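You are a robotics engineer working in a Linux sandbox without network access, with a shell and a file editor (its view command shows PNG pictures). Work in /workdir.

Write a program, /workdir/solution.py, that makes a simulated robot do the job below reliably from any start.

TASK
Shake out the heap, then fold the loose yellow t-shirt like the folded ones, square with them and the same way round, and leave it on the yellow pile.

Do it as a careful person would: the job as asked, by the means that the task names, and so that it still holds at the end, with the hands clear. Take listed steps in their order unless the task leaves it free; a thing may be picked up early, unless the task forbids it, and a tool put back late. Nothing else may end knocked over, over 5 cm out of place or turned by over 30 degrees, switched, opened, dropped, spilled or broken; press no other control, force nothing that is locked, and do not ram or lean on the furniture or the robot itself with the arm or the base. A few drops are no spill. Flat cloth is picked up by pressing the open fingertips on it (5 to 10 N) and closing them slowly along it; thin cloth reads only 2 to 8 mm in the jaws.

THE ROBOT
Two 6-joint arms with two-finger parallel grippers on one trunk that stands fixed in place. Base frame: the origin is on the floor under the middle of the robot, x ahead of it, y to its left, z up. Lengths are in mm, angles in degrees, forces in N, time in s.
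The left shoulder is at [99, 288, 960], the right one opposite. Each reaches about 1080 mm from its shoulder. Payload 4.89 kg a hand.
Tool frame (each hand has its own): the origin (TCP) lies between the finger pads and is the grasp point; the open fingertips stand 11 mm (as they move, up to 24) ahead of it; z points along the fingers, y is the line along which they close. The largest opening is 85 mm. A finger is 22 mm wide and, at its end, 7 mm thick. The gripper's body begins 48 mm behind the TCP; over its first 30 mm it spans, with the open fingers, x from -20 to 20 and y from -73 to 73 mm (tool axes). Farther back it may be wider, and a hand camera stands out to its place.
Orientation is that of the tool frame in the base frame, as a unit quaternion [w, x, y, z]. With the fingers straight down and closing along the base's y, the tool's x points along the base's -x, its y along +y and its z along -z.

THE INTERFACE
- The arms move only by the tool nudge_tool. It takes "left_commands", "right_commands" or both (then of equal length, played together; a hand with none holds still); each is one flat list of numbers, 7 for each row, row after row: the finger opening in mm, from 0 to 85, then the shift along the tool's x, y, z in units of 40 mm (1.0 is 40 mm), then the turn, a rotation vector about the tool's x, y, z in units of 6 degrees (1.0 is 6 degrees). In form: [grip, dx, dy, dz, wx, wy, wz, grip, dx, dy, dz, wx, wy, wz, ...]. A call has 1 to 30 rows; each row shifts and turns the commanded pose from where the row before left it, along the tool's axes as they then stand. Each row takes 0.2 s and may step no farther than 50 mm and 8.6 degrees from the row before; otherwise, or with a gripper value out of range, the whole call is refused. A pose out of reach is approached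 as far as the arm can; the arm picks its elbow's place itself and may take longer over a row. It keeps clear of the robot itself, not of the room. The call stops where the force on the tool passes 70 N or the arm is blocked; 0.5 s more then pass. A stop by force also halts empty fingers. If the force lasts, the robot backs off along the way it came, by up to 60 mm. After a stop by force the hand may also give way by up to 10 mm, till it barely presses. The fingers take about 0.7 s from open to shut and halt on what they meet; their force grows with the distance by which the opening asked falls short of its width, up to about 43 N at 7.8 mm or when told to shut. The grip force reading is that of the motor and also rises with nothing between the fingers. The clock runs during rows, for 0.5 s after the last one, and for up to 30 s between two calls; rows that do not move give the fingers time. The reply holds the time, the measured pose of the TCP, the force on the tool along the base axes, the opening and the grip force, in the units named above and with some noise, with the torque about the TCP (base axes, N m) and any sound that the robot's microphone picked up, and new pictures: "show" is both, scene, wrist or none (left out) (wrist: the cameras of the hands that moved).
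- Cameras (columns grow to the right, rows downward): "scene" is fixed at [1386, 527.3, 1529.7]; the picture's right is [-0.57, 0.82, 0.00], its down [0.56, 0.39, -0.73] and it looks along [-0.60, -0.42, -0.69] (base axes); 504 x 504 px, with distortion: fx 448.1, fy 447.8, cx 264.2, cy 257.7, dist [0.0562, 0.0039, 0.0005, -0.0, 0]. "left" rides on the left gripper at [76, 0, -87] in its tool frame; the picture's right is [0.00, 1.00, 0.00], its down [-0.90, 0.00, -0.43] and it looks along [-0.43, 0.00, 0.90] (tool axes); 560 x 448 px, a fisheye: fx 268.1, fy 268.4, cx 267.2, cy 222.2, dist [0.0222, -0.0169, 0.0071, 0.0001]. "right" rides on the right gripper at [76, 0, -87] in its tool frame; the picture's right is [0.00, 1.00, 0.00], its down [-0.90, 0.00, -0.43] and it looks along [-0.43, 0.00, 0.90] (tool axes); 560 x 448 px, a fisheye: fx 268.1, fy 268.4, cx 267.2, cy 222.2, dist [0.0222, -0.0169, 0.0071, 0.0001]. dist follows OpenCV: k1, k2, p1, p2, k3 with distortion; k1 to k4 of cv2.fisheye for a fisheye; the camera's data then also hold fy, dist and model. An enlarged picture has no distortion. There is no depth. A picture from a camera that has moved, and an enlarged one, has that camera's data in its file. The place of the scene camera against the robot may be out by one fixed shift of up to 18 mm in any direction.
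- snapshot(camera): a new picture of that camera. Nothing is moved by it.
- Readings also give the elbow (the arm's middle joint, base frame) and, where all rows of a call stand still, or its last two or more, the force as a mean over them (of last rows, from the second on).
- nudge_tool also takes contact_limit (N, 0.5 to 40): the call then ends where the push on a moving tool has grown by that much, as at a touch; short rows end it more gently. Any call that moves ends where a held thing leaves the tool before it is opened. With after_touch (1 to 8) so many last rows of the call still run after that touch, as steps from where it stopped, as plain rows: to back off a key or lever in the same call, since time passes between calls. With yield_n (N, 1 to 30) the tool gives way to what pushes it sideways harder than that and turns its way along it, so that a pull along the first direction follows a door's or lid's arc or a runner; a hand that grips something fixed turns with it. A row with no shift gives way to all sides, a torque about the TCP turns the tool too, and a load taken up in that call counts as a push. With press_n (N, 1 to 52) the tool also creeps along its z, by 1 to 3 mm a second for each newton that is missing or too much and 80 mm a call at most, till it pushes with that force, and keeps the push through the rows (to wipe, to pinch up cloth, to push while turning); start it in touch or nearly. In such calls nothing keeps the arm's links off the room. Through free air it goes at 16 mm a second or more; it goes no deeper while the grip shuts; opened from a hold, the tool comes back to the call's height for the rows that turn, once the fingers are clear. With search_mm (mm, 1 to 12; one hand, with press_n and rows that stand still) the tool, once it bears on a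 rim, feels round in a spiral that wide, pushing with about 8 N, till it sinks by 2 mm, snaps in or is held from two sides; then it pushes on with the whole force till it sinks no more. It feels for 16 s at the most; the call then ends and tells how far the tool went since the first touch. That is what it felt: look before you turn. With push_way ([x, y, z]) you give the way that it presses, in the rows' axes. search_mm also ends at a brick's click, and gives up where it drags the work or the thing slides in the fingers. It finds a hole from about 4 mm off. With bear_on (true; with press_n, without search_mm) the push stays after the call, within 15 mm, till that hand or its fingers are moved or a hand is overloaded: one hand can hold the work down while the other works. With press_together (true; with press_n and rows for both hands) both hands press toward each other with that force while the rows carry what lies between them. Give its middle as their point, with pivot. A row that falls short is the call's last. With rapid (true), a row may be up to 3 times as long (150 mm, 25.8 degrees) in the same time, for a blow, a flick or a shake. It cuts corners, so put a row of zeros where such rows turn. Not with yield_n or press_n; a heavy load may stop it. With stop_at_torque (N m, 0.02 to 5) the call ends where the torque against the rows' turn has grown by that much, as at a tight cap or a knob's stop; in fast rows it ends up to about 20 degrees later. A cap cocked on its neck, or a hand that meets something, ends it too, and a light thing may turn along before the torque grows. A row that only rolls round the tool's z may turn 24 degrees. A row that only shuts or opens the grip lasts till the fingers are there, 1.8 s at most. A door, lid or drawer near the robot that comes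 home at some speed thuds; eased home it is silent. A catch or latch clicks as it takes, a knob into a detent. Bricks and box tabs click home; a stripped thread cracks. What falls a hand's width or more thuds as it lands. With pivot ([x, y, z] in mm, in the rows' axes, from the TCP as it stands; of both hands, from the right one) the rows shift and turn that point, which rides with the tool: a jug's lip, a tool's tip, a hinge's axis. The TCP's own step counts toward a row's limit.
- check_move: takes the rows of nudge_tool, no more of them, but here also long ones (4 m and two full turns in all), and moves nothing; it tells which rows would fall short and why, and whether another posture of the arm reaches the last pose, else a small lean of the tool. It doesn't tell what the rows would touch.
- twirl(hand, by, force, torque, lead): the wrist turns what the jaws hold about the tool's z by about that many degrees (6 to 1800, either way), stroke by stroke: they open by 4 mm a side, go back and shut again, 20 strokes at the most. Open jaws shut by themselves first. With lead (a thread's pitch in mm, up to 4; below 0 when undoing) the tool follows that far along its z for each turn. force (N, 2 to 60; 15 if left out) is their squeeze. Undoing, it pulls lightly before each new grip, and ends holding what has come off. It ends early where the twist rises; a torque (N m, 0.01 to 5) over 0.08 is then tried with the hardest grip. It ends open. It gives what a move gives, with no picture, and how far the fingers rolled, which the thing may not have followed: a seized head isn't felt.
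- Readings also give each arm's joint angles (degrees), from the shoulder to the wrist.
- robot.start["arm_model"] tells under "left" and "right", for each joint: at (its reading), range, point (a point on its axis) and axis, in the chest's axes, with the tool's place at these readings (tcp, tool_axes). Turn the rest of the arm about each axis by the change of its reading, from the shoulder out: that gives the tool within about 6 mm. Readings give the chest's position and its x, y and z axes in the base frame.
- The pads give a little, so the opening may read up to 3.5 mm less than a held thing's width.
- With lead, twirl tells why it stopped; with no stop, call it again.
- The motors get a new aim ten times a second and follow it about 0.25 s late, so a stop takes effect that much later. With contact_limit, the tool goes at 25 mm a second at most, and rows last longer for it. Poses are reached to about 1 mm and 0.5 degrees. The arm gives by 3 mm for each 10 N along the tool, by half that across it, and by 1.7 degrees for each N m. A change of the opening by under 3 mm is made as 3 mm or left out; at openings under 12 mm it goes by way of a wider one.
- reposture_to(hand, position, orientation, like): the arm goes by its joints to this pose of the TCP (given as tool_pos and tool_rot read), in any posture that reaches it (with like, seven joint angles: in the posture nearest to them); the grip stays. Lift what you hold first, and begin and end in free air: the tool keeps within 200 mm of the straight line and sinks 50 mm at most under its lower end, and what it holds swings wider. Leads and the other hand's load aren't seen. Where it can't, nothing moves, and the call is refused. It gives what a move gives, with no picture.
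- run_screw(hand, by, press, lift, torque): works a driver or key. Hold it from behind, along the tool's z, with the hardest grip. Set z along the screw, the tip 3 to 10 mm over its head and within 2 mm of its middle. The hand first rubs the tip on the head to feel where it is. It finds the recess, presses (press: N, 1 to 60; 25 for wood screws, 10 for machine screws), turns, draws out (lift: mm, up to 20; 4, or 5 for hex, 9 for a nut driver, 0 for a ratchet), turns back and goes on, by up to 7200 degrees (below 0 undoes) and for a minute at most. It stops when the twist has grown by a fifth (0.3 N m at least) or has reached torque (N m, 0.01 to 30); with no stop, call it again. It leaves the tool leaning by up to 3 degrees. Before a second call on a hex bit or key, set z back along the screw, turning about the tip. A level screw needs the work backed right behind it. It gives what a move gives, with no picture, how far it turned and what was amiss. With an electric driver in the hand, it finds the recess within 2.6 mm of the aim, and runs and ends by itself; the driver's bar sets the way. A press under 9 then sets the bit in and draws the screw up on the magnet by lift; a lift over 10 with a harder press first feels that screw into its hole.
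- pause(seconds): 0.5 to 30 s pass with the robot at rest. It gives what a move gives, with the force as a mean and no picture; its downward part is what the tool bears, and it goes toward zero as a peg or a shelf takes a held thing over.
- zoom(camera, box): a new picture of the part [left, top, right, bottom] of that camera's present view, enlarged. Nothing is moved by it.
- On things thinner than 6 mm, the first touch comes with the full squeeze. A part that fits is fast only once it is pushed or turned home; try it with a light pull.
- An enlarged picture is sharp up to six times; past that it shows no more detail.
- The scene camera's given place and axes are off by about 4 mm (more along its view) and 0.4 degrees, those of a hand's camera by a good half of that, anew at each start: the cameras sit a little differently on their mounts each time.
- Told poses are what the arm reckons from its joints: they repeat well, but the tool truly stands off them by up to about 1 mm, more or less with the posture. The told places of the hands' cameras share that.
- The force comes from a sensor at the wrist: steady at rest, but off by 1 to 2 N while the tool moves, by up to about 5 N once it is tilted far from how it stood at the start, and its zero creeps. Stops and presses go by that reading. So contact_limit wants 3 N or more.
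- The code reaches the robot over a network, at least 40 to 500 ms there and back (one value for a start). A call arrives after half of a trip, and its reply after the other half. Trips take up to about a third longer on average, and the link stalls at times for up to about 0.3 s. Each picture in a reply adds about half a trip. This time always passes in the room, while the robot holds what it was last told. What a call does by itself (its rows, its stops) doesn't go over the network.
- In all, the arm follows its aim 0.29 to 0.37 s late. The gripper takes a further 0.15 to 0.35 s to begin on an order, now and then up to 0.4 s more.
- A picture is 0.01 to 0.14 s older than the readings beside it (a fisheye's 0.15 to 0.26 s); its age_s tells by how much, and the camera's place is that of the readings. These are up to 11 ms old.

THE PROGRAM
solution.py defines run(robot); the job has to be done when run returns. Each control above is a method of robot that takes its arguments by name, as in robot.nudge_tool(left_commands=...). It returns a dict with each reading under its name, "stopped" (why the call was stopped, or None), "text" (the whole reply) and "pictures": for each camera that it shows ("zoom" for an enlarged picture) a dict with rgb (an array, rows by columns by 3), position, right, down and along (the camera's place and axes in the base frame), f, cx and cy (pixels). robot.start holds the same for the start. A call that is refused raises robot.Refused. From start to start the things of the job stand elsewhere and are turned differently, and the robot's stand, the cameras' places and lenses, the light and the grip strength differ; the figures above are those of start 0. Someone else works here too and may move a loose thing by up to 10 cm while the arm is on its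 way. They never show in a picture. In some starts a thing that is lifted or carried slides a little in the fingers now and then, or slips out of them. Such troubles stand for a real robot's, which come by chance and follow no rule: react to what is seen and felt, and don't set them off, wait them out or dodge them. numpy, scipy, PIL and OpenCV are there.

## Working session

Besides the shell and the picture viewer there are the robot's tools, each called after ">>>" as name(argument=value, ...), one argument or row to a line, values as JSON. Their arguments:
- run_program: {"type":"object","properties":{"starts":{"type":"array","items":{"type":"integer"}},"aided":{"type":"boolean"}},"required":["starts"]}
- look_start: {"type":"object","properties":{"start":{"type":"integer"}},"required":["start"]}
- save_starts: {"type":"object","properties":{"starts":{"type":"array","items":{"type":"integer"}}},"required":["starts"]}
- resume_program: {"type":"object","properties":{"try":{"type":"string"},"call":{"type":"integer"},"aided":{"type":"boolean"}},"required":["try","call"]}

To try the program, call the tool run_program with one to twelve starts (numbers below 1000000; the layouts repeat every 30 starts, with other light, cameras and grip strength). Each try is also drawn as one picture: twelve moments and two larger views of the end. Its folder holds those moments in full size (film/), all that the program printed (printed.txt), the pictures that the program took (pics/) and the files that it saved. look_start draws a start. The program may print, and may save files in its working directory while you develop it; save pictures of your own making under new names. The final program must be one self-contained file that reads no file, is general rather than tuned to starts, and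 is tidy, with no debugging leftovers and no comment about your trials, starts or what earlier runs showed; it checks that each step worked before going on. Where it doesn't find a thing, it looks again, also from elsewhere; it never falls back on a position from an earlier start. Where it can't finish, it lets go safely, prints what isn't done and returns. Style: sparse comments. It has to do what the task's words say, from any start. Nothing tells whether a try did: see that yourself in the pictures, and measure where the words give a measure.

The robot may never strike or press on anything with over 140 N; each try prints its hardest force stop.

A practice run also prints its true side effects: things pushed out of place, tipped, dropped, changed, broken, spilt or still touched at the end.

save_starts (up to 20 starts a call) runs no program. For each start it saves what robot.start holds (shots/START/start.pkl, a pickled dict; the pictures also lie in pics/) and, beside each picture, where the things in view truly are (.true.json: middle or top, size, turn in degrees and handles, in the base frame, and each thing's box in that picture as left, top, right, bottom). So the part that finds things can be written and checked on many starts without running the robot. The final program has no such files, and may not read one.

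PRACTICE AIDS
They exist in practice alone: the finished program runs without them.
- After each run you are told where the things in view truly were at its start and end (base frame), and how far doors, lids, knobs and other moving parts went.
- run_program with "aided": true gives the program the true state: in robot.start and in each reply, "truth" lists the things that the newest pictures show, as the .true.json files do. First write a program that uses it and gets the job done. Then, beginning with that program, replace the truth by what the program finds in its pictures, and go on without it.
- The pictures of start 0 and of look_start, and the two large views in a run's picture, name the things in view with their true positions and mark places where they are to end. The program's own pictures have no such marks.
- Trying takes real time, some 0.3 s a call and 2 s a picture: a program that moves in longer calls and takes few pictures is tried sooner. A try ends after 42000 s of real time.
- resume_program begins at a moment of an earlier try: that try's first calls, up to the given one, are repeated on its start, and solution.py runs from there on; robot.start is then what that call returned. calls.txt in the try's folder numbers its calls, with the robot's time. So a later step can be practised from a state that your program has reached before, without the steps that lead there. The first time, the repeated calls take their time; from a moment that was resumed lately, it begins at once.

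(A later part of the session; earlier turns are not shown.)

```bash
cd /workdir; cat dev/core.py dev/dbg.py
```

```text
import numpy as np
import cv2
from scipy.ndimage import gaussian_filter1d
from scipy.spatial import cKDTree
from scipy.spatial.transform import Rotation

HANDS = ("left", "right")
ARM_BASE = {"left": np.array([60.0, 420.0, 960.0]), "right": np.array([60.0, -420.0, 960.0])}
DOWN = np.diag([-1.0, 1.0, -1.0])
X, Y, Z, YAW, LEAN_X, LEAN_Y, GRIP = range(7)
REACH = 803.0
CAMERA = np.array([76.0, 0.0, -87.0])
UP = np.array([0, 0, 1.0, 0, 0, 0, 0])


def norm(v):
    return float(np.linalg.norm(v))


def unit(v):
    return np.asarray(v, float) / (norm(v) + 1e-9)


def heading(deg):
    return np.array([np.cos(np.radians(deg)), np.sin(np.radians(deg))])


def azimuth(v):
    return float(np.degrees(np.arctan2(v[1], v[0])))


def across(v):
    return np.array([-v[1], v[0]])


def wrap(deg, period=360.0):
    return (deg + period / 2) % period - period / 2


# ---------------------------------------------------------------- cameras

def project(cam, pts):
    d = np.asarray(pts, float) - cam["position"]
    x, y, z = d @ cam["right"], d @ cam["down"], d @ cam["along"]
    k = cam.get("dist")
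    if cam.get("model") == "fisheye":
        r = np.hypot(x, y) + 1e-9
        t = np.arctan2(r, z)
        s = t * (1 + k[0] * t**2 + k[1] * t**4 + k[2] * t**6 + k[3] * t**8) / r
    else:
        s = 1 / np.maximum(z, 1e-3)
        if k is not None:
            q = np.minimum((x * x + y * y) * s * s, 4.0)
            s = s * (1 + k[0] * q + k[1] * q * q)
    return np.stack([cam["cx"] + cam["f"] * x * s, cam["cy"] + cam.get("fy", cam["f"]) * y * s], -1)


def rays(cam, px):
    px = np.asarray(px, float)
    u, v = (px[..., 0] - cam["cx"]) / cam["f"], (px[..., 1] - cam["cy"]) / cam["f"]
    return u[..., None] * cam["right"] + v[..., None] * cam["down"] + cam["along"]


# ---------------------------------------------------------------- arms

def pose(xy, z, yaw=0.0, lean=(0.0, 0.0), grip=85.0):
    """A pose is the TCP, a turn about the vertical, a lean of the fingers (degrees toward x and y) and an opening."""
    return np.array([xy[0], xy[1], z, yaw, lean[0], lean[1], grip], float)


def moved(q, xy=None, z=None, yaw=None, lean=None, grip=None):
    q = q.copy()
    for where, value in ((slice(0, 2), xy), (Z, z), (YAW, yaw), (slice(4, 6), lean), (GRIP, grip)):
        if value is not None:
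            q[where] = value
    return q


def frame(q):
    tilt = cv2.Rodrigues(np.radians([q[LEAN_Y], -q[LEAN_X], 0.0]))[0]
    return tilt @ cv2.Rodrigues(np.radians([0.0, 0.0, q[YAW]]))[0] @ DOWN


def pose_of(position, R, like):
    """The pose with these tool axes, its turn and its opening like those of another."""
    lean = unit(R[:2, 2]) * np.degrees(np.arccos(np.clip(-R[2, 2], -1, 1)))
    rest = frame(pose((0, 0), 0, 0, lean)).T @ R
    return pose(position, position[2], like[YAW] + wrap(-azimuth(rest[:2, 0]) - like[YAW]), lean, like[GRIP])


def turn_between(A, B):
    return np.degrees(cv2.Rodrigues(A.T @ B)[0].ravel())


def tip_length(opening):
    return float(np.interp(opening, [0, 20, 40, 60, 85], [23.3, 23.7, 22.0, 18.3, 10.3]))


def arm_shape(hand, q):
    """Stretch of the arm from shoulder to wrist, the angle of the first wrist joint, and the arm's middle line."""
    R = frame(q)
    z, base = R[:, 2], ARM_BASE[hand]
    w = q[:3] - 242 * z - base
    az = np.arctan2(w[1], w[0]) + np.sign(base[1]) * np.arcsin(min(1.0, 133.3 / np.hypot(w[0], w[1])))
    e = np.array([np.cos(az), np.sin(az), 0.0])
    a = unit([-z[2] * e[0], -z[2] * e[1], z[0] * e[0] + z[1] * e[1]])
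    w4 = w - 99.7 * a
    u, v = w4 @ e, w4[2]
    stretch = np.hypot(u, v)
    rise = np.arctan2(v, u) + np.arccos(np.clip((stretch**2 + 425**2 - 392**2) / (850 * stretch), -1, 1))
    elbow = 425 * (np.cos(rise) * e + [0, 0, np.sin(rise)])
    line = [q[:3], w + base, w4 + base, u * e + [0, 0, v] + base, elbow + base]
    bend = np.arctan2(u - elbow @ e, v - elbow[2]) % (2 * np.pi) + np.arctan2(a[2], a @ e)
    return stretch, np.degrees(bend), np.array(line)


def within_reach(hand, q, limit=REACH):
    """The pose, leant outward as far as it takes to reach it."""
    out = unit(q[:2] - ARM_BASE[hand][:2])
    q = q.copy()
    while arm_shape(hand, q)[0] > limit and q[4:6] @ out < 88:
        q[4:6] += out
    return q


def tips_at(hand, xy, z, yaw, lean=(0.0, 0.0), grip=0.0):
    """The pose that has the fingertips over xy and the lower one on the level z."""
    q = pose(xy, z, yaw, lean, grip)
    for again in (True, True, True, False):
        R = frame(q)
        q[:3] = [*xy, z + (grip / 2 + 3) * abs(R[2, 1]) + 10.5 * abs(R[2, 0])] - tip_length(grip) * R[:, 2]
        if again:
            q = within_reach(hand, q)
    return q


def tips(q):
    return q[:3] + tip_length(q[GRIP]) * frame(q)[:, 2]


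def pinch_pose(hand, xy, z, closing, opening=60.0, least_tilt=0, most_tilt=32, strict=1.0):
    """Both fingertips on the level z at xy, closing as nearly along the given direction as reach allows."""
    best = None
    radial = azimuth(np.asarray(xy) - ARM_BASE[hand][:2])
    for yaw in azimuth(closing) + np.arange(-360, 361, 7.5):
        if abs(yaw - radial) > 110:
            continue
        cost = strict * abs(wrap(yaw + 90 - azimuth(closing), 180)) + 0.2 * abs(yaw - radial)
        for tilt in range(least_tilt, most_tilt + 1 if abs(yaw - radial) < 60 else 1, 4):
            if best is not None and cost + 0.8 * tilt >= best[0]:
                break
            q = pose(xy, z + 10.5 * np.sin(np.radians(tilt)), yaw, tilt * heading(yaw), opening)
            q[:3] -= tip_length(opening) * frame(q)[:, 2]
            if arm_shape(hand, q)[0] <= REACH - 3:
                best = (cost + 0.8 * tilt, q)
                break
    return None if best is None else best[1]


def arms_gap(poses):
    """About how far the two arms are apart."""
    balls = []
    for h in HANDS:
        line = arm_shape(h, poses[h])[2]
        line[0] += 0.25 * (line[1] - line[0])
        offset = line[2] - line[3]
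        line = np.vstack([line, line[4] + offset, ARM_BASE[h] + offset])
        links = [np.c_[np.linspace(a, b, 8), np.full(8, r)] for a, b, r in zip(line, line[1:], (55, 58, 58, 50, 70, 60))]
        balls.append(np.vstack([*links, [*(poses[h][:3] + frame(poses[h]) @ CAMERA), 28]]))
    a, b = balls[0][:, None], balls[1][None]
    return float((np.linalg.norm(a[..., :3] - b[..., :3], axis=2) - a[..., 3] - b[..., 3]).min())


class Trouble(Exception):
    pass


class Arms:
    """Turns key poses into rows and keeps track of the commanded poses."""

    def __init__(self, robot):
        self.robot = robot
        self.state = robot.start
        self.at = {h: self.measured(h, pose((0, 0), 0)) for h in HANDS}

    def measured(self, hand, like):
        w, x, y, z = self.state[hand + "_tool_rot"]
        return pose_of(self.state[hand + "_tool_pos"], Rotation.from_quat([x, y, z, w]).as_matrix(), like)

    def gap(self, hand):
        return self.state[hand + "_finger_gap"]

    def force(self, hand):
        return np.array(self.state[hand + "_ft_force"])

    def path(self, keys):
        """Rows through the keys; a key maps hands to poses and may set its own "step" or least number of "rows"."""
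        now = dict(self.at)
        rows = []
        for key in keys:
            a, b = now, {h: key.get(h, now[h]) for h in HANDS}
            longest = key.get("step", 48)
            most_turn = 8.3 if longest <= 49 else 16.0

            def between(s):
                return {h: within_reach(h, moved(a[h] + s * (b[h] - a[h]), grip=b[h][GRIP])) if h in key else a[h]
                        for h in HANDS}

            def size(p, q):
                return max(max(norm(q[h][:3] - p[h][:3]) / longest,
                               norm(turn_between(frame(p[h]), frame(q[h]))) / most_turn) for h in HANDS)

            ends = between(1.0)
            n = int(np.ceil(max(key.get("rows", 1), size(a, ends), *(abs(b[h][YAW] - a[h][YAW]) / most_turn for h in HANDS))))
            todo, s0, last = list(np.arange(n, 0, -1) / n), 0.0, a
            while todo:
                row = between(todo[-1])
                if size(last, row) > 1.02 and todo[-1] - s0 > 1e-3:
                    todo.append((s0 + todo[-1]) / 2)
                else:
                    rows.append(row)
                    s0, last = todo.pop(), row
            now = last
        return rows

    def play(self, rows, **options):
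        """Runs up to 30 rows in one call, and gives the number of them that were done."""
        commands, rapid = {}, False
        for h in HANDS:
            if all(row[h] is self.at[h] for row in rows):
                continue
            q, flat = self.at[h], []
            for row in rows:
                R = frame(q)
                shift, turn = R.T @ (row[h][:3] - q[:3]), turn_between(R, frame(row[h]))
                rapid |= norm(shift) > 49.9 or norm(turn) > 8.55
                flat += [row[h][GRIP], *(shift / 40), *(turn / 6)]
                q = row[h]
            commands[h] = [float(v) for v in flat]
        if rapid:
            options["rapid"] = True
        self.state = self.robot.nudge_tool(**{h + "_commands": c for h, c in commands.items()}, **options)
        off = [max(norm(row[h][:3] - self.state[h + "_tool_pos"]) for h in commands) for row in rows]
        cut = self.state["stopped"] or off[-1] > 25
        done = int(np.argmin(off)) if cut else len(rows)
        self.at = dict(rows[min(done, len(rows) - 1)])
        log_call(self, len(rows), done, options)
        for h in commands:
            seen = self.measured(h, self.at[h])
            seen[Z] -= 0.45 * max(self.force(h)[2], 0) * ("press_n" in options)
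            if cut or "press_n" in options or (not rapid and norm(seen[:3] - self.at[h][:3]) > 2.5):
                self.at[h] = seen
        return done

    def go(self, *keys, **options):
        """Goes through the keys, and takes the way up again where a call ends early without a hard touch."""
        rows, stops = self.path(keys), 0
        while rows:
            done = self.play(rows[:30], **options)
            if done < len(rows[:30]):
                if "contact_limit" in options:
                    return
                stops += 1
                if stops > 2 or max(norm(self.force(h)) for h in HANDS) > 40:
                    raise Trouble("an arm was held up")
                rest = [{**{h: q for h, q in row.items() if any(h in key for key in keys)}, "step": 48} for row in rows[done:]]
                rows = self.path(rest)
            else:
                rows = rows[30:]


import time, pickle
_T = [time.time(), 0.0]


def log(*a):
    with open("log.txt", "a") as f:
        print(*[np.round(x, 1).tolist() if isinstance(x, np.ndarray) else round(float(x), 2) if isinstance(x, (float, np.floating)) else x for x in a], file=f)


def log_call(A, n, done, options):
    s = A.state
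    log("  call n=%d/%d %s t=%.1f (+%.1f, real %.0f)" % (done, n, options or "", s["time"], s["time"] - _T[1], time.time() - _T[0]),
        *["%s %s e%.0f F%s g%.1f" % (h[0], np.round(s[h + "_tool_pos"]).astype(int).tolist(), norm(s[h + "_tool_pos"] - A.at[h][:3]), np.round(s[h + "_ft_force"]).astype(int).tolist(), s[h + "_finger_gap"]) for h in HANDS], s["stopped"] or "")
    extra = [l for l in s["text"].split("\n") if l and not l.startswith(("left_", "right_", "left joints allow", "right joints allow", "time", "chest", "pictures")) and l != s["stopped"]]
    if extra:
        log("   ", extra)
    for t in s.get("truth") or []:
        if t["name"] == "yellow t-shirt":
            log("      T", np.array(t["own_corners"]).astype(int).tolist(), t["neck"], t["lies_open"], t["top_z"])
    _T[:] = time.time(), s["time"]


_N = [0]


def keep(tag, reply, **more):
    _N[0] += 1
    truth = {t["name"]: t for t in reply.get("truth") or []}
    t = truth.get("yellow t-shirt")
    log("PIC", _N[0], tag, "t=%s" % reply.get("time"), t and (np.array(t["own_corners"]).astype(int).tolist(), t["neck"], t["lies_open"], t["top_z"]))
    pics = {k: dict(v, rgb=cv2.imencode(".png", v["rgb"])[1]) for k, v in reply["pictures"].items()}
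    with open("k%02d_%s.pkl" % (_N[0], tag), "wb") as f:
        pickle.dump(dict(pictures=pics, truth=reply.get("truth"), **more), f)
```

```bash
cd /workdir; cat dev/see.py
```

```text
# ---------------------------------------------------------------- seeing

TABLE, EDGE, PILE_TOP = 740.0, 595.0, 788.0
CELL = 2.0
CORNER = np.array([420.0, -560.0])
GRID = CORNER + CELL * np.stack(np.meshgrid(np.arange(420), np.arange(660), indexing="ij"), -1)
ON_TABLE = GRID[..., 0] > EDGE


def cell(xy):
    return (np.asarray(xy, float) - CORNER) / CELL


def disc(radius):
    n = 2 * int(round(radius / CELL)) + 1
    return cv2.getStructuringElement(cv2.MORPH_ELLIPSE, (n, n))


def from_above(cam, z):
    """The picture as it falls on the level plane z, over GRID, and which cells it covers."""
    px = project(cam, np.dstack([GRID, np.full(GRID.shape[:2], z)])).astype(np.float32)
    rows, cols = cam["rgb"].shape[:2]
    seen = (px[..., 0] > 1) & (px[..., 0] < cols - 2) & (px[..., 1] > 1) & (px[..., 1] < rows - 2)
    return cv2.remap(cam["rgb"], px[..., 0], px[..., 1], cv2.INTER_LINEAR).astype(np.float32), seen


def local_mean(values, where, reach=50.0):
    """Smooth field through the values at the chosen cells."""
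    w = where.astype(np.float32)
    small = cv2.resize(np.dstack([values * w[..., None], w]), None, fx=0.1, fy=0.1, interpolation=cv2.INTER_AREA)
    sigma = reach / CELL / 10
    small = cv2.GaussianBlur(small, (0, 0), sigma) + 0.02 * cv2.GaussianBlur(small, (0, 0), 4 * sigma) + 1e-4 * small.mean((0, 1))
    return cv2.resize(small[..., :-1] / (small[..., -1:] + 1e-12), where.shape[::-1])


def yellow_cells(top, seen):
    """Cells that are much yellower than the wood round them; a sheen bleaches cloth but keeps its hue."""
    top = cv2.GaussianBlur(top, (3, 3), 0)
    r, g, b = np.moveaxis(top, -1, 0)
    table = seen & (GRID[..., 0] > 610) & (GRID[..., 0] < 1300) & (GRID[..., 1] < 600)
    chroma = g - b
    usual = max(np.percentile(chroma[table & (g > 60)], 40), 8.0)
    near_cloth = cv2.dilate((chroma > 1.3 * usual + 14).astype(np.uint8), disc(16)) > 0
    R, G, B = np.moveaxis(local_mean(top, table & ~near_cloth & (r - b > 0.5 * usual) & (g > 60)), -1, 0)
    hue_gain = chroma / (np.maximum(r - b, 0) + 15) - (G - B) / (np.maximum(R - B, 0) + 15)
    strong = (chroma > 1.3 * (G - B) + 14) | ((chroma / (g + 10) > 1.5 * (G - B) / (G + 10) + 0.12) & (hue_gain > 0.08))
    pale = (hue_gain > 0.07) & (g > 1.12 * G) & (chroma > 0.7 * (G - B))
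    bleached = (g > np.minimum(1.3 * G, 250)) & (g > 1.1 * G) & (chroma > 3) & table
    bleached = cv2.morphologyEx((bleached | strong | pale).astype(np.uint8), cv2.MORPH_OPEN, disc(8)) > 0
    return seen & (strong | pale | bleached)


def blobs(mask, least=3000.0):
    """Filled connected regions, largest first."""
    mask = cv2.morphologyEx(mask.astype(np.uint8), cv2.MORPH_OPEN, disc(2))
    outlines = cv2.findContours(mask, cv2.RETR_EXTERNAL, cv2.CHAIN_APPROX_NONE)[0]
    outlines = sorted((c for c in outlines if cv2.contourArea(c) * CELL**2 > least), key=cv2.contourArea, reverse=True)
    return [cv2.drawContours(np.zeros_like(mask), [c], -1, 1, -1) > 0 for c in outlines]


def outline(mask):
    c = max(cv2.findContours(mask.astype(np.uint8), cv2.RETR_EXTERNAL, cv2.CHAIN_APPROX_NONE)[0], key=len)
    return CORNER + CELL * c[:, 0, ::-1]


def tip_grasp(mask, tip, inset=24.0):
    """A point a little inside a tip of the outline, and the way the tip points."""
    pts = GRID[mask]
    out = unit(tip - pts[np.linalg.norm(pts - tip, axis=1) < 50].mean(0))
    return tip - inset * out, out


def evenly(ring, step=5.0):
    """Evenly spaced points along a closed line, with their outward normals."""
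    ring = np.asarray(ring, float)
    if np.sum(ring[:, 0] * np.roll(ring[:, 1], -1) - ring[:, 1] * np.roll(ring[:, 0], -1)) < 0:
        ring = ring[::-1]
    ring = np.vstack([ring, ring[:1]])
    way = np.r_[0, np.cumsum(np.linalg.norm(np.diff(ring, axis=0), axis=1))]
    at = np.linspace(0, way[-1], int(way[-1] / step), endpoint=False)
    pts = np.stack([np.interp(at, way, c) for c in ring.T], -1)
    along = gaussian_filter1d(pts, 1.0, axis=0, order=1, mode="wrap")
    return pts, along[:, ::-1] * [1, -1] / (np.linalg.norm(along, axis=1, keepdims=True) + 1e-9)


def border(mask):
    pts, normals = evenly(gaussian_filter1d(outline(mask), 1.0, axis=0, mode="wrap"))
    on_table = pts[:, 0] > EDGE
    return (pts + normals * CELL / 2)[on_table], normals[on_table]


class Pattern:
    """A symmetrical outline, given by one half as (along, across); along runs from the lower edge to the collar."""

    def __init__(self, half):
        half = np.array(half, float)
        self.ring = np.vstack([half, half[-2:0:-1] * [1, -1]])
        self.pts, self.normals = evenly(self.ring)
        bend = 1 - np.linalg.norm(gaussian_filter1d(self.normals, 6, axis=0, mode="wrap"), axis=1)
        self.weights = 0.5 + np.minimum(12 * bend, 1.0)


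class Place:
    """Where a shirt lies: the middle of its hem and the way to its collar."""

    def __init__(self, origin, angle):
        self.origin, self.angle = np.asarray(origin, float), angle

    @property
    def axes(self):
        return np.array([heading(self.angle), heading(self.angle + 90)])

    def at(self, local):
        return self.origin + np.asarray(local, float) @ self.axes

    def local(self, xy):
        return (xy - self.origin) @ self.axes.T


class Fit(Place):
    """A pattern laid on an outline so that as much as possible of the two coincides."""

    def __init__(self, pattern, mask, edge, origin, angle):
        super().__init__(origin, angle)
        self.pattern, self.mask = pattern, mask
        pts, normals = edge
        tree = cKDTree(np.c_[pts, 14 * normals])
        for slack in (12, 9, 7, 5, 5, 4, 4):
            P, N = self.at(pattern.pts), self.at(pattern.normals) - self.origin
            dist, k = tree.query(np.c_[P, 14 * N])
            w = pattern.weights * np.exp(-(dist / (1.6 * slack)) ** 2)
            arm = P - P.mean(0)
            J = np.c_[N, (arm[:, 0] * N[:, 1] - arm[:, 1] * N[:, 0]) / 200]
            step = np.linalg.solve(J.T @ (J * w[:, None]) + 0.3 * np.eye(3), J.T @ (w * np.sum((pts[k] - P) * N, 1)))
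            self.origin = self.origin + step[:2] + step[2] / 200 * across(self.origin - P.mean(0))
            self.angle += np.degrees(step[2] / 200)
        self.dist = dist
        ring = np.round(cell(self.at(pattern.ring))[:, ::-1]).astype(np.int32)
        inside = (cv2.fillPoly(np.zeros(mask.shape, np.uint8), [ring], 1) > 0) & ON_TABLE
        self.filled = (mask & inside).sum() / max(inside.sum(), 1)
        self.outside = (mask & ON_TABLE & ~inside).sum() * CELL**2
        self.score = 5 * np.sum(pattern.weights * np.exp(-(dist / 8) ** 2)) - self.outside / 50

    def shows(self, local, radius, slack=11.0):
        """The share of the pattern's edge near this point that the outline follows."""
        return float(np.mean(self.dist[np.linalg.norm(self.pattern.pts - local, axis=1) < radius] < slack))


class Band(Place):
    """Cloth with two straight sides, found near a given place; what sticks out is left aside."""

    def __init__(self, mask, near, start, stop):
        super().__init__(near.origin, near.angle)
        self.mask = mask
        for _ in range(2):
            self.lines = {side: self.side_line(side, start, stop) for side in (1, -1)}
            slope, offset = (self.lines[1] - self.lines[-1]) / 2
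            self.origin, self.angle = self.at((0, offset)), self.angle + np.degrees(np.arctan(slope))
        self.line = (self.lines[1] + self.lines[-1]) / 2

    def side_line(self, side, start, stop):
        pts = self.local(GRID[self.mask])
        cuts = [(v, pts[np.abs(pts[:, 0] - v) < 4, 1]) for v in np.arange(start, stop, 10)]
        v, u = np.array([(v, np.max(side * cut)) for v, cut in cuts if len(cut)]).T
        lines = [np.polyfit(v[[i, j]], u[[i, j]], 1) for i in range(len(v)) for j in range(i + 4, len(v))]
        off = [u - np.polyval(line, v) for line in lines]
        best = min(off, key=lambda d: np.sum(np.clip(d, -20, 7) ** 2))
        return np.polyfit(v[np.abs(best) < 7], u[np.abs(best) < 7], 1)

    def half_width(self, along):
        return float(np.polyval(self.line, along))

    def sticks_out(self):
        """The point of the outline that lies farthest beyond the sides, and how far."""
        edge = outline(self.mask)
        edge = edge[edge[:, 0] > EDGE + 15]
        v, u = self.local(edge).T
        beyond = np.abs(u) - np.polyval(self.line, v)
        return edge[beyond.argmax()], float(beyond.max())


def ends(mask, place, within=40):
    """Where the cloth begins and ends along the middle of a place."""
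    v, u = place.local(GRID[mask]).T
    return np.percentile(v[np.abs(u) < within], (0.3, 99.7))


def shows_print(top, mask, xy):
    """Whether the grey of the chest print is to be seen near xy."""
    _, g, b = np.moveaxis(cv2.GaussianBlur(top, (3, 3), 0), -1, 0)
    colour = (g - b) / (g + 10)
    inner = cv2.erode(mask.astype(np.uint8), disc(6)) > 0
    grey = (colour < 0.45 * np.median(colour[mask])) & (g < 0.9 * np.median(g[mask]))
    return np.sum(grey & inner & (np.linalg.norm(GRID - xy, axis=2) < 75)) * CELL**2


def best_fit(pattern, mask, angles=range(0, 360, 4), tries=8):
    """Votes for where the pattern lies at each angle, and refines the likeliest."""
    edge = pts, normals = border(mask)
    low, size = pts.mean(0) - 640, 160
    peaks = []
    for angle in angles:
        axes = np.array([heading(angle), heading(angle + 90)])
        i, j = np.nonzero(normals @ (pattern.normals @ axes).T > 0.97)
        spot = np.clip((pts[i] - pattern.pts[j] @ axes - low) / 8, 0, size - 1).astype(int)
        votes = np.bincount(spot @ [size, 1], pattern.weights[j], size * size).reshape(size, size)
        votes = cv2.GaussianBlur(votes, (3, 3), 0)
        peaks.append((votes.max(), angle, low + 8 * (np.array(np.unravel_index(votes.argmax(), votes.shape)) + 0.5)))
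    chosen = []
    for _, angle, origin in sorted(peaks, key=lambda p: -p[0]):
        if len(chosen) < tries and all(abs(wrap(angle - a)) > 10 or norm(origin - o) > 70 for o, a in chosen):
            chosen.append((origin, angle))
    return max((Fit(pattern, mask, edge, *c) for c in chosen), key=lambda f: f.score)


NECK = [(429, 62), (440, 53), (428, 28), (424, 0)]
SHIRT = Pattern([(0, 0), (0, 163), (249, 160), (233, 202), (321, 254), (370, 184), (392, 136), *NECK])
FOLDED = Pattern([(211, 0), (215, 80), (225, 91), (412, 93), *NECK])


def find_collar(mask, near):
    """The middle of the neckline, where the outline shows it close to the expected place, or None."""
    pts, normals = evenly(gaussian_filter1d(outline(mask), 1.0, axis=0, mode="wrap"), 2.0)
    tree = cKDTree(np.c_[pts, 12 * normals])
    part = SHIRT.pts[:, 0] > 418
    P, N = near.at(SHIRT.pts[part]), SHIRT.normals[part] @ near.axes
    shifts = np.stack(np.meshgrid(np.arange(-30, 31, 2), np.arange(-36, 37, 2)), -1).reshape(-1, 1, 2)
    dist = tree.query(np.concatenate([P + shifts, np.broadcast_to(12 * N, (len(shifts), *N.shape))], -1))[0]
    match = np.exp(-(dist / 7) ** 2).mean(1)
    found = near.at((424, 0)) + shifts[match.argmax(), 0]
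    log("collar", found, match.max())
    return found if match.max() > (0.5 if found[0] > EDGE - 14 else 0.62) else None
```

```bash
cd /workdir; cat runs/016_start1/log.txt | cut -c1-220; for s in 2 5 6 7 8 10 15 17; do echo == $s; grep -c call runs/016_start$s/log.txt; grep -v "e0 .*e0 \|e1 .*e1\|e0 .*e1\|e1 .*e0" runs/016_start$s/log.txt | cut -c1-200; done; cat dev/build.sh
```

```text
wall 1798736133.13
  call n=7/7  t=2.2 (+2.2, real 6) l [764, 199, 1169] e2 F[0, 0, 0] g85.1 r [815, -251, 1081] e2 F[0, 0, 0] g85.1 
      T [[879, 346, 742], [802, 327, 741], [746, 429, 741], [851, 257, 741]] [704.0, 358.0, 742.0] 0.21 848.0
PIC 1 pile t=None ([[879, 346, 742], [802, 327, 741], [746, 429, 741], [851, 257, 741]], [704.0, 358.0, 742.0], 0.21, 848.0)
pile [758.5, -210.5] 9.94 772.24 0.97 44.0
PIC 2 x t=None ([[879, 346, 742], [802, 327, 741], [746, 429, 741], [851, 257, 741]], [704.0, 358.0, 742.0], 0.21, 848.0)
CASE 150 -3 {'closing': -35, 'sleeve': 60, 'iron': 0, 'fold': 558, 'half': 62, 'lean': 60}
deep 20.78
  call n=19/19  t=7.8 (+5.6, real 18) l [596, 214, 746] e1 F[-1, -5, -1] g85.1 r [589, 84, 748] e1 F[1, 1, 2] g85.1 
      T [[879, 346, 742], [802, 327, 741], [746, 429, 741], [851, 257, 741]] [704.0, 358.0, 742.0] 0.21 848.0
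PIC 3 clamp_scene t=None ([[879, 346, 742], [802, 327, 741], [746, 429, 741], [851, 257, 741]], [704.0, 358.0, 742.0], 0.21, 848.0)
  call n=9/9  t=10.8 (+3.0, real 10) l [565, 222, 763] e0 F[-1, -5, 0] g0.0 r [556, 84, 764] e1 F[2, 1, 1] g0.0 
      T [[879, 346, 742], [802, 327, 741], [746, 429, 741], [851, 257, 741]] [704.0, 358.0, 742.0] 0.21 848.0
EMPTY
  call n=16/16  t=15.8 (+5.0, real 16) l [852, -121, 1016] e1 F[-2, -5, -2] g0.0 r [875, -256, 1017] e1 F[2, 2, 1] g0.0 
      T [[879, 346, 742], [802, 327, 741], [746, 429, 741], [851, 257, 741]] [704.0, 358.0, 742.0] 0.21 848.0
PIC 4 carry_scene t=None ([[879, 346, 742], [802, 327, 741], [746, 429, 741], [851, 257, 741]], [704.0, 358.0, 742.0], 0.21, 848.0)
far 220
  call n=9/9  t=19.8 (+4.0, real 14) l [635, -158, 814] e2 F[-1, -5, -1] g0.0 r [659, -295, 815] e0 F[2, 1, 2] g0.0 
      T [[879, 346, 742], [802, 327, 741], [746, 429, 741], [851, 257, 741]] [704.0, 358.0, 742.0] 0.21 848.0
PIC 5 laid_scene t=None ([[879, 346, 742], [802, 327, 741], [746, 429, 741], [851, 257, 741]], [704.0, 358.0, 742.0], 0.21, 848.0)
  call n=23/23  t=26.5 (+6.7, real 20) l [700, 200, 1049] e1 F[0, 0, 0] g85.1 r [785, -212, 1080] e1 F[0, 0, 0] g85.1 
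      T [[879, 346, 742], [802, 327, 741], [746, 429, 741], [851, 257, 741]] [704.0, 358.0, 742.0] 0.21 848.0
PIC 6 end t=None ([[879, 346, 742], [802, 327, 741], [746, 429, 741], [851, 257, 741]], [704.0, 358.0, 742.0], 0.21, 848.0)
pile [758.4, -211.1] 9.87 773.75 0.97 40.0
wall 1798736219.64
== 2
7
wall 1798736092.8
      T [[879, 346, 742], [802, 327, 741], [746, 429, 741], [851, 257, 741]] [704.0, 358.0, 742.0] 0.21 848.0
PIC 1 pile t=None ([[879, 346, 742], [802, 327, 741], [746, 429, 741], [851, 257, 741]], [704.0, 358.0, 742.0], 0.21, 848.0)
pile [794.7, -281.3] -12.53 770.03 0.98 232.0
PIC 2 x t=None ([[879, 346, 742], [802, 327, 741], [746, 429, 741], [851, 257, 741]], [704.0, 358.0, 742.0], 0.21, 848.0)
CASE 215 2 {'closing': -5, 'sleeve': 42, 'iron': 0, 'fold': 558, 'half': 62, 'lean': 45}
deep 21.85
      T [[879, 346, 742], [802, 327, 741], [746, 429, 741], [851, 257, 741]] [704.0, 358.0, 742.0] 0.21 848.0
      T [[879, 346, 742], [802, 327, 741], [746, 429, 741], [851, 257, 741]] [704.0, 358.0, 742.0] 0.21 848.0
PIC 3 clamp_scene t=None ([[879, 346, 742], [802, 327, 741], [746, 429, 741], [851, 257, 741]], [704.0, 358.0, 742.0], 0.21, 848.0)
      T [[879, 346, 742], [802, 327, 741], [746, 429, 741], [851, 257, 741]] [704.0, 358.0, 742.0] 0.21 848.0
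EMPTY
  call n=19/19  t=18.0 (+4.7, real 19) l [900, -231, 1012] e2 F[-2, 0, -2] g0.0 r [868, -366, 1014] e1 F[-2, 2, -1] g0.0 
      T [[879, 346, 742], [802, 327, 741], [746, 429, 741], [851, 257, 741]] [704.0, 358.0, 742.0] 0.21 848.0
PIC 4 carry_scene t=None ([[879, 346, 742], [802, 327, 741], [746, 429, 741], [851, 257, 741]], [704.0, 358.0, 742.0], 0.21, 848.0)
far 205
      T [[879, 346, 742], [802, 327, 741], [746, 429, 741], [851, 257, 741]] [704.0, 358.0, 742.0] 0.21 848.0
PIC 5 laid_scene t=None ([[879, 346, 742], [802, 327, 741], [746, 429, 741], [851, 257, 741]], [704.0, 358.0, 742.0], 0.21, 848.0)
      T [[879, 346, 742], [802, 327, 741], [746, 429, 741], [851, 257, 741]] [704.0, 358.0, 742.0] 0.21 848.0
PIC 6 end t=None ([[879, 346, 742], [802, 327, 741], [746, 429, 741], [851, 257, 741]], [704.0, 358.0, 742.0], 0.21, 848.0)
pile [794.4, -279.9] 347.53 766.63 0.98 108.0
wall 1798736175.79
== 5
7
wall 1798736092.71
  call n=7/7  t=3.0 (+3.0, real 7) l [764, 201, 1171] e1 F[0, 0, 0] g85.2 r [815, -249, 1081] e2 F[0, 0, 0] g85.2 
      T [[879, 346, 742], [802, 327, 741], [746, 429, 741], [851, 257, 741]] [704.0, 358.0, 742.0] 0.21 848.0
PIC 1 pile t=None ([[879, 346, 742], [802, 327, 741], [746, 429, 741], [851, 257, 741]], [704.0, 358.0, 742.0], 0.21, 848.0)
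pile [775.0, -265.7] 342.47 773.29 0.96 20.0
PIC 2 x t=None ([[879, 346, 742], [802, 327, 741], [746, 429, 741], [851, 257, 741]], [704.0, 358.0, 742.0], 0.21, 848.0)
CASE 190 -8 {'closing': -35, 'sleeve': 42, 'iron': 0, 'fold': 558, 'half': 70, 'lean': 35}
deep 14.4
      T [[879, 346, 742], [802, 327, 741], [746, 429, 741], [851, 257, 741]] [704.0, 358.0, 742.0] 0.21 848.0
      T [[879, 346, 742], [802, 327, 741], [746, 429, 741], [851, 257, 741]] [704.0, 358.0, 742.0] 0.21 848.0
PIC 3 clamp_scene t=None ([[879, 346, 742], [802, 327, 741], [746, 429, 741], [851, 257, 741]], [704.0, 358.0, 742.0], 0.21, 848.0)
      T [[879, 346, 742], [802, 327, 741], [746, 429, 741], [851, 257, 741]] [704.0, 358.0, 742.0] 0.21 848.0
EMPTY
      T [[879, 346, 742], [802, 327, 741], [746, 429, 741], [851, 257, 741]] [704.0, 358.0, 742.0] 0.21 848.0
PIC 4 carry_scene t=None ([[879, 346, 742], [802, 327, 741], [746, 429, 741], [851, 257, 741]], [704.0, 358.0, 742.0], 0.21, 848.0)
far 220
  call n=11/11  t=26.2 (+4.3, real 15) l [694, -157, 821] e2 F[2, 1, -1] g0.0 r [646, -302, 822] e1 F[0, 0, -1] g0.0 
      T [[879, 346, 742], [802, 327, 741], [746, 429, 741], [851, 257, 741]] [704.0, 358.0, 742.0] 0.21 848.0
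PIC 5 laid_scene t=None ([[879, 346, 742], [802, 327, 741], [746, 429, 741], [851, 257, 741]], [704.0, 358.0, 742.0], 0.21, 848.0)
      T [[879, 346, 742], [802, 327, 741], [746, 429, 741], [851, 257, 741]] [704.0, 358.0, 742.0] 0.21 848.0
PIC 6 end t=None ([[879, 346, 742], [802, 327, 741], [746, 429, 741], [851, 257, 741]], [704.0, 358.0, 742.0], 0.21, 848.0)
pile [775.0, -265.6] 342.54 758.03 0.95 16.0
wall 1798736193.61
== 6
7
wall 1798736096.26
  call n=7/7  t=3.0 (+3.0, real 6) l [765, 201, 1171] e1 F[0, 0, 1] g85.2 r [816, -248, 1081] e2 F[0, -1, 0] g85.2 
      T [[788, 283, 741], [769, 332, 742], [786, 439, 741], [852, 288, 741]] [800.0, 361.0, 783.0] 0.19 849.0
PIC 1 pile t=None ([[788, 283, 741], [769, 332, 742], [786, 439, 741], [852, 288, 741]], [800.0, 361.0, 783.0], 0.19, 849.0)
pile [825.6, -312.2] 16.15 754.28 0.99 396.0
PIC 2 x t=None ([[788, 283, 741], [769, 332, 742], [786, 439, 741], [852, 288, 741]], [800.0, 361.0, 783.0], 0.19, 849.0)
CASE 150 -3 {'closing': -5, 'sleeve': 60, 'iron': 0, 'fold': 558, 'half': 62, 'lean': 60}
deep 20.78
      T [[788, 283, 741], [769, 332, 742], [786, 439, 741], [852, 288, 741]] [800.0, 361.0, 783.0] 0.19 849.0
PIC 3 clamp_scene t=None ([[788, 283, 741], [769, 332, 742], [786, 439, 741], [852, 288, 741]], [800.0, 361.0, 783.0], 0.19, 849.0)
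      T [[788, 283, 741], [769, 332, 742], [786, 439, 741], [852, 288, 741]] [800.0, 361.0, 783.0] 0.19 849.0
EMPTY
      T [[788, 283, 741], [769, 332, 742], [786, 439, 741], [852, 288, 741]] [800.0, 361.0, 783.0] 0.19 849.0
PIC 4 carry_scene t=None ([[788, 283, 741], [769, 332, 742], [786, 439, 741], [852, 288, 741]], [800.0, 361.0, 783.0], 0.19, 849.0)
far 185
      T [[788, 283, 741], [769, 332, 742], [786, 439, 741], [852, 288, 741]] [800.0, 361.0, 783.0] 0.19 849.0
PIC 5 laid_scene t=None ([[788, 283, 741], [769, 332, 742], [786, 439, 741], [852, 288, 741]], [800.0, 361.0, 783.0], 0.19, 849.0)
      T [[788, 283, 741], [769, 332, 742], [786, 439, 741], [852, 288, 741]] [800.0, 361.0, 783.0] 0.19 849.0
  call n=8/8  t=28.6 (+2.4, real 6) l [700, 201, 1049] e2 F[0, 0, 1] g84.8 r [852, -312, 1080] e1 F[-1, 0, 0] g85.2 
      T [[788, 283, 741], [769, 332, 742], [786, 439, 741], [852, 288, 741]] [800.0, 361.0, 783.0] 0.19 849.0
PIC 6 end t=None ([[788, 283, 741], [769, 332, 742], [786, 439, 741], [852, 288, 741]], [800.0, 361.0, 783.0], 0.19, 849.0)
pile [824.0, -312.5] 16.23 778.7 0.98 40.0
wall 1798736184.07
== 7
8
wall 1798736093.67
      T [[879, 346, 742], [802, 327, 741], [746, 429, 741], [851, 257, 741]] [704.0, 358.0, 742.0] 0.21 848.0
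PIC 1 pile t=None ([[879, 346, 742], [802, 327, 741], [746, 429, 741], [851, 257, 741]], [704.0, 358.0, 742.0], 0.21, 848.0)
pile [821.2, -265.3] 27.2 725.35 0.94 0.0
PIC 2 x t=None ([[879, 346, 742], [802, 327, 741], [746, 429, 741], [851, 257, 741]], [704.0, 358.0, 742.0], 0.21, 848.0)
CASE 190 -8 {'closing': -35, 'sleeve': 42, 'iron': 1, 'fold': 610, 'half': 62, 'lean': 60}
deep 15.52
      T [[879, 346, 742], [802, 327, 741], [746, 429, 741], [851, 257, 741]] [704.0, 358.0, 742.0] 0.21 848.0
      T [[879, 346, 742], [802, 327, 741], [746, 429, 741], [851, 257, 741]] [704.0, 358.0, 742.0] 0.21 848.0
PIC 3 clamp_scene t=None ([[879, 346, 742], [802, 327, 741], [746, 429, 741], [851, 257, 741]], [704.0, 358.0, 742.0], 0.21, 848.0)
      T [[879, 346, 742], [802, 327, 741], [746, 429, 741], [851, 257, 741]] [704.0, 358.0, 742.0] 0.21 848.0
EMPTY
  call n=17/17  t=17.6 (+4.2, real 16) l [880, -154, 1020] e2 F[0, 2, 1] g0.0 r [942, -278, 1020] e1 F[2, -2, 1] g0.0 
      T [[879, 346, 742], [802, 327, 741], [746, 429, 741], [851, 257, 741]] [704.0, 358.0, 742.0] 0.21 848.0
PIC 4 carry_scene t=None ([[879, 346, 742], [802, 327, 741], [746, 429, 741], [851, 257, 741]], [704.0, 358.0, 742.0], 0.21, 848.0)
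far 220
      T [[879, 346, 742], [802, 327, 741], [746, 429, 741], [851, 257, 741]] [704.0, 358.0, 742.0] 0.21 848.0
PIC 5 laid_scene t=None ([[879, 346, 742], [802, 327, 741], [746, 429, 741], [851, 257, 741]], [704.0, 358.0, 742.0], 0.21, 848.0)
  call n=30/30  t=27.1 (+6.9, real 20) l [683, 52, 1010] e1 F[0, 1, 0] g84.8 r [804, -305, 1031] e2 F[1, -1, 0] g84.8 
      T [[879, 346, 742], [802, 327, 741], [746, 429, 741], [851, 257, 741]] [704.0, 358.0, 742.0] 0.21 848.0
      T [[879, 346, 742], [802, 327, 741], [746, 429, 741], [851, 257, 741]] [704.0, 358.0, 742.0] 0.21 848.0
PIC 6 end t=None ([[879, 346, 742], [802, 327, 741], [746, 429, 741], [851, 257, 741]], [704.0, 358.0, 742.0], 0.21, 848.0)
pile [819.9, -263.5] 27.18 707.67 0.94 0.0
wall 1798736191.81
== 8
6
wall 1798736134.01
      T [[879, 346, 742], [802, 327, 741], [746, 429, 741], [851, 257, 741]] [704.0, 359.0, 742.0] 0.21 848.0
PIC 1 pile t=None ([[879, 346, 742], [802, 327, 741], [746, 429, 741], [851, 257, 741]], [704.0, 359.0, 742.0], 0.21, 848.0)
pile [800.4, -209.9] 33.16 754.29 0.95 4.0
PIC 2 x t=None ([[879, 346, 742], [802, 327, 741], [746, 429, 741], [851, 257, 741]], [704.0, 359.0, 742.0], 0.21, 848.0)
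CASE 150 -3 {'closing': -35, 'sleeve': 60, 'iron': 0, 'fold': 558, 'half': 70, 'lean': 45}
deep 20.36
      T [[879, 346, 742], [802, 327, 741], [746, 429, 741], [851, 257, 741]] [704.0, 359.0, 742.0] 0.21 848.0
PIC 3 clamp_scene t=None ([[879, 346, 742], [802, 327, 741], [746, 429, 741], [851, 257, 741]], [704.0, 359.0, 742.0], 0.21, 848.0)
      T [[879, 346, 742], [802, 327, 741], [746, 429, 741], [851, 257, 741]] [704.0, 359.0, 742.0] 0.21 848.0
EMPTY
      T [[879, 346, 742], [802, 327, 741], [746, 429, 741], [851, 257, 741]] [704.0, 359.0, 742.0] 0.21 848.0
PIC 4 carry_scene t=None ([[879, 346, 742], [802, 327, 741], [746, 429, 741], [851, 257, 741]], [704.0, 359.0, 742.0], 0.21, 848.0)
far 220
      T [[879, 346, 742], [802, 327, 741], [746, 429, 741], [851, 257, 741]] [704.0, 359.0, 742.0] 0.21 848.0
PIC 5 laid_scene t=None ([[879, 346, 742], [802, 327, 741], [746, 429, 741], [851, 257, 741]], [704.0, 359.0, 742.0], 0.21, 848.0)
      T [[879, 346, 742], [802, 327, 741], [746, 429, 741], [851, 257, 741]] [704.0, 359.0, 742.0] 0.21 848.0
PIC 6 end t=None ([[879, 346, 742], [802, 327, 741], [746, 429, 741], [851, 257, 741]], [704.0, 359.0, 742.0], 0.21, 848.0)
pile [799.9, -209.6] 33.05 734.8 0.95 0.0
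wall 1798736215.52
== 10
6
wall 1798736133.77
      T [[879, 346, 742], [802, 327, 741], [746, 429, 741], [851, 257, 741]] [704.0, 358.0, 742.0] 0.21 848.0
PIC 1 pile t=None ([[879, 346, 742], [802, 327, 741], [746, 429, 741], [851, 257, 741]], [704.0, 358.0, 742.0], 0.21, 848.0)
pile [819.7, -254.5] 339.91 768.89 0.96 36.0
PIC 2 x t=None ([[879, 346, 742], [802, 327, 741], [746, 429, 741], [851, 257, 741]], [704.0, 358.0, 742.0], 0.21, 848.0)
CASE 150 -3 {'closing': -5, 'sleeve': 42, 'iron': 0, 'fold': 558, 'half': 62, 'lean': 45}
deep 20.78
      T [[879, 346, 742], [802, 327, 741], [746, 429, 741], [851, 257, 741]] [704.0, 358.0, 742.0] 0.21 848.0
PIC 3 clamp_scene t=None ([[879, 346, 742], [802, 327, 741], [746, 429, 741], [851, 257, 741]], [704.0, 358.0, 742.0], 0.21, 848.0)
      T [[879, 346, 742], [802, 327, 741], [746, 429, 741], [851, 257, 741]] [704.0, 358.0, 742.0] 0.21 848.0
EMPTY
      T [[879, 346, 742], [802, 327, 741], [746, 429, 741], [851, 257, 741]] [704.0, 358.0, 742.0] 0.21 848.0
PIC 4 carry_scene t=None ([[879, 346, 742], [802, 327, 741], [746, 429, 741], [851, 257, 741]], [704.0, 358.0, 742.0], 0.21, 848.0)
far 185
      T [[879, 346, 742], [802, 327, 741], [746, 429, 741], [851, 257, 741]] [704.0, 358.0, 742.0] 0.21 848.0
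PIC 5 laid_scene t=None ([[879, 346, 742], [802, 327, 741], [746, 429, 741], [851, 257, 741]], [704.0, 358.0, 742.0], 0.21, 848.0)
      T [[879, 346, 742], [802, 327, 741], [746, 429, 741], [851, 257, 741]] [704.0, 358.0, 742.0] 0.21 848.0
PIC 6 end t=None ([[879, 346, 742], [802, 327, 741], [746, 429, 741], [851, 257, 741]], [704.0, 358.0, 742.0], 0.21, 848.0)
pile [817.9, -253.6] 340.03 747.94 0.96 28.0
wall 1798736215.09
== 15
7
wall 1798736096.4
      T [[879, 346, 742], [802, 327, 741], [746, 429, 741], [851, 257, 741]] [704.0, 358.0, 742.0] 0.21 848.0
PIC 1 pile t=None ([[879, 346, 742], [802, 327, 741], [746, 429, 741], [851, 257, 741]], [704.0, 358.0, 742.0], 0.21, 848.0)
pile [800.1, -233.4] 32.9 783.74 0.96 16.0
PIC 2 x t=None ([[879, 346, 742], [802, 327, 741], [746, 429, 741], [851, 257, 741]], [704.0, 358.0, 742.0], 0.21, 848.0)
CASE 190 -8 {'closing': -5, 'sleeve': 42, 'iron': 0, 'fold': 610, 'half': 70, 'lean': 45}
deep 14.4
      T [[879, 346, 742], [802, 327, 741], [746, 429, 741], [851, 257, 741]] [704.0, 358.0, 742.0] 0.21 848.0
      T [[879, 346, 742], [802, 327, 741], [746, 429, 741], [851, 257, 741]] [704.0, 358.0, 742.0] 0.21 848.0
PIC 3 clamp_scene t=None ([[879, 346, 742], [802, 327, 741], [746, 429, 741], [851, 257, 741]], [704.0, 358.0, 742.0], 0.21, 848.0)
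      T [[879, 346, 742], [802, 327, 741], [746, 429, 741], [851, 257, 741]] [704.0, 358.0, 742.0] 0.21 848.0
EMPTY
  call n=16/16  t=21.9 (+4.9, real 18) l [844, -111, 1017] e2 F[-1, 3, 1] g0.0 r [925, -239, 1020] e2 F[2, 0, 0] g0.0 
      T [[879, 346, 742], [802, 327, 741], [746, 429, 741], [851, 257, 741]] [704.0, 358.0, 742.0] 0.21 848.0
PIC 4 carry_scene t=None ([[879, 346, 742], [802, 327, 741], [746, 429, 741], [851, 257, 741]], [704.0, 358.0, 742.0], 0.21, 848.0)
far 220
      T [[879, 346, 742], [802, 327, 741], [746, 429, 741], [851, 257, 741]] [704.0, 358.0, 742.0] 0.21 848.0
PIC 5 laid_scene t=None ([[879, 346, 742], [802, 327, 741], [746, 429, 741], [851, 257, 741]], [704.0, 358.0, 742.0], 0.21, 848.0)
      T [[879, 346, 742], [802, 327, 741], [746, 429, 741], [851, 257, 741]] [704.0, 358.0, 742.0] 0.21 848.0
PIC 6 end t=None ([[879, 346, 742], [802, 327, 741], [746, 429, 741], [851, 257, 741]], [704.0, 358.0, 742.0], 0.21, 848.0)
pile [799.8, -233.4] 32.96 763.38 0.97 8.0
wall 1798736204.22
== 17
7
wall 1798736094.97
      T [[711, 334, 742], [788, 353, 741], [844, 251, 741], [739, 423, 741]] [886.0, 322.0, 742.0] 0.2 848.0
PIC 1 pile t=None ([[711, 334, 742], [788, 353, 741], [844, 251, 741], [739, 423, 741]], [886.0, 322.0, 742.0], 0.2, 848.0)
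pile [802.7, -291.2] 347.18 753.95 0.99 432.0
PIC 2 x t=None ([[711, 334, 742], [788, 353, 741], [844, 251, 741], [739, 423, 741]], [886.0, 322.0, 742.0], 0.2, 848.0)
CASE 190 -8 {'closing': -5, 'sleeve': 42, 'iron': 1, 'fold': 558, 'half': 62, 'lean': 60}
deep 15.52
  call n=30/30  t=11.1 (+8.1, real 24) l [547, 258, 822] e1 F[2, -1, 0] g85.2 r [527, 130, 822] e2 F[1, 2, 0] g85.2 
      T [[711, 334, 742], [788, 353, 741], [844, 251, 741], [739, 423, 741]] [886.0, 322.0, 742.0] 0.2 848.0
      T [[711, 334, 742], [788, 353, 741], [844, 251, 741], [739, 423, 741]] [886.0, 322.0, 742.0] 0.2 848.0
PIC 3 clamp_scene t=None ([[711, 334, 742], [788, 353, 741], [844, 251, 741], [739, 423, 741]], [886.0, 322.0, 742.0], 0.2, 848.0)
      T [[711, 334, 742], [788, 353, 741], [844, 251, 741], [739, 423, 741]] [886.0, 322.0, 742.0] 0.2 848.0
EMPTY
  call n=18/18  t=22.9 (+5.3, real 20) l [898, -239, 1014] e0 F[2, 0, 1] g0.0 r [867, -371, 1014] e2 F[0, 2, 0] g0.0 
      T [[711, 334, 742], [788, 353, 741], [844, 251, 741], [739, 423, 741]] [886.0, 322.0, 742.0] 0.2 848.0
PIC 4 carry_scene t=None ([[711, 334, 742], [788, 353, 741], [844, 251, 741], [739, 423, 741]], [886.0, 322.0, 742.0], 0.2, 848.0)
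far 200
      T [[711, 334, 742], [788, 353, 741], [844, 251, 741], [739, 423, 741]] [886.0, 322.0, 742.0] 0.2 848.0
PIC 5 laid_scene t=None ([[711, 334, 742], [788, 353, 741], [844, 251, 741], [739, 423, 741]], [886.0, 322.0, 742.0], 0.2, 848.0)
      T [[711, 334, 742], [788, 353, 741], [844, 251, 741], [739, 423, 741]] [886.0, 322.0, 742.0] 0.2 848.0
PIC 6 end t=None ([[711, 334, 742], [788, 353, 741], [844, 251, 741], [739, 423, 741]], [886.0, 322.0, 742.0], 0.2, 848.0)
pile [802.5, -289.8] 347.34 765.11 0.99 328.0
wall 1798736200.2
cd /workdir; cat dev/core.py dev/dbg.py dev/see.py ${1:-dev/job.py} > solution.py
```

```bash
cd /workdir; sh dev/build.sh; cp dev/job.py dev/job_017.py; python -c "import ast;ast.parse(open('solution.py').read())"; tail -12 solution.py
```

```text
            packet, length = self.find_packet(packet)
        self.stack(packet, length)
        self.arms.go(*self.next, {"left": pose((700, 200), 1050), "right": self.over_pile()})
        self.find_pile("end")
        self.scene_of("end", self.pile.at((325, 0)))


def run(robot):
    try:
        Job(robot).run()
    except Trouble as e:
        print("not done:", e)
```

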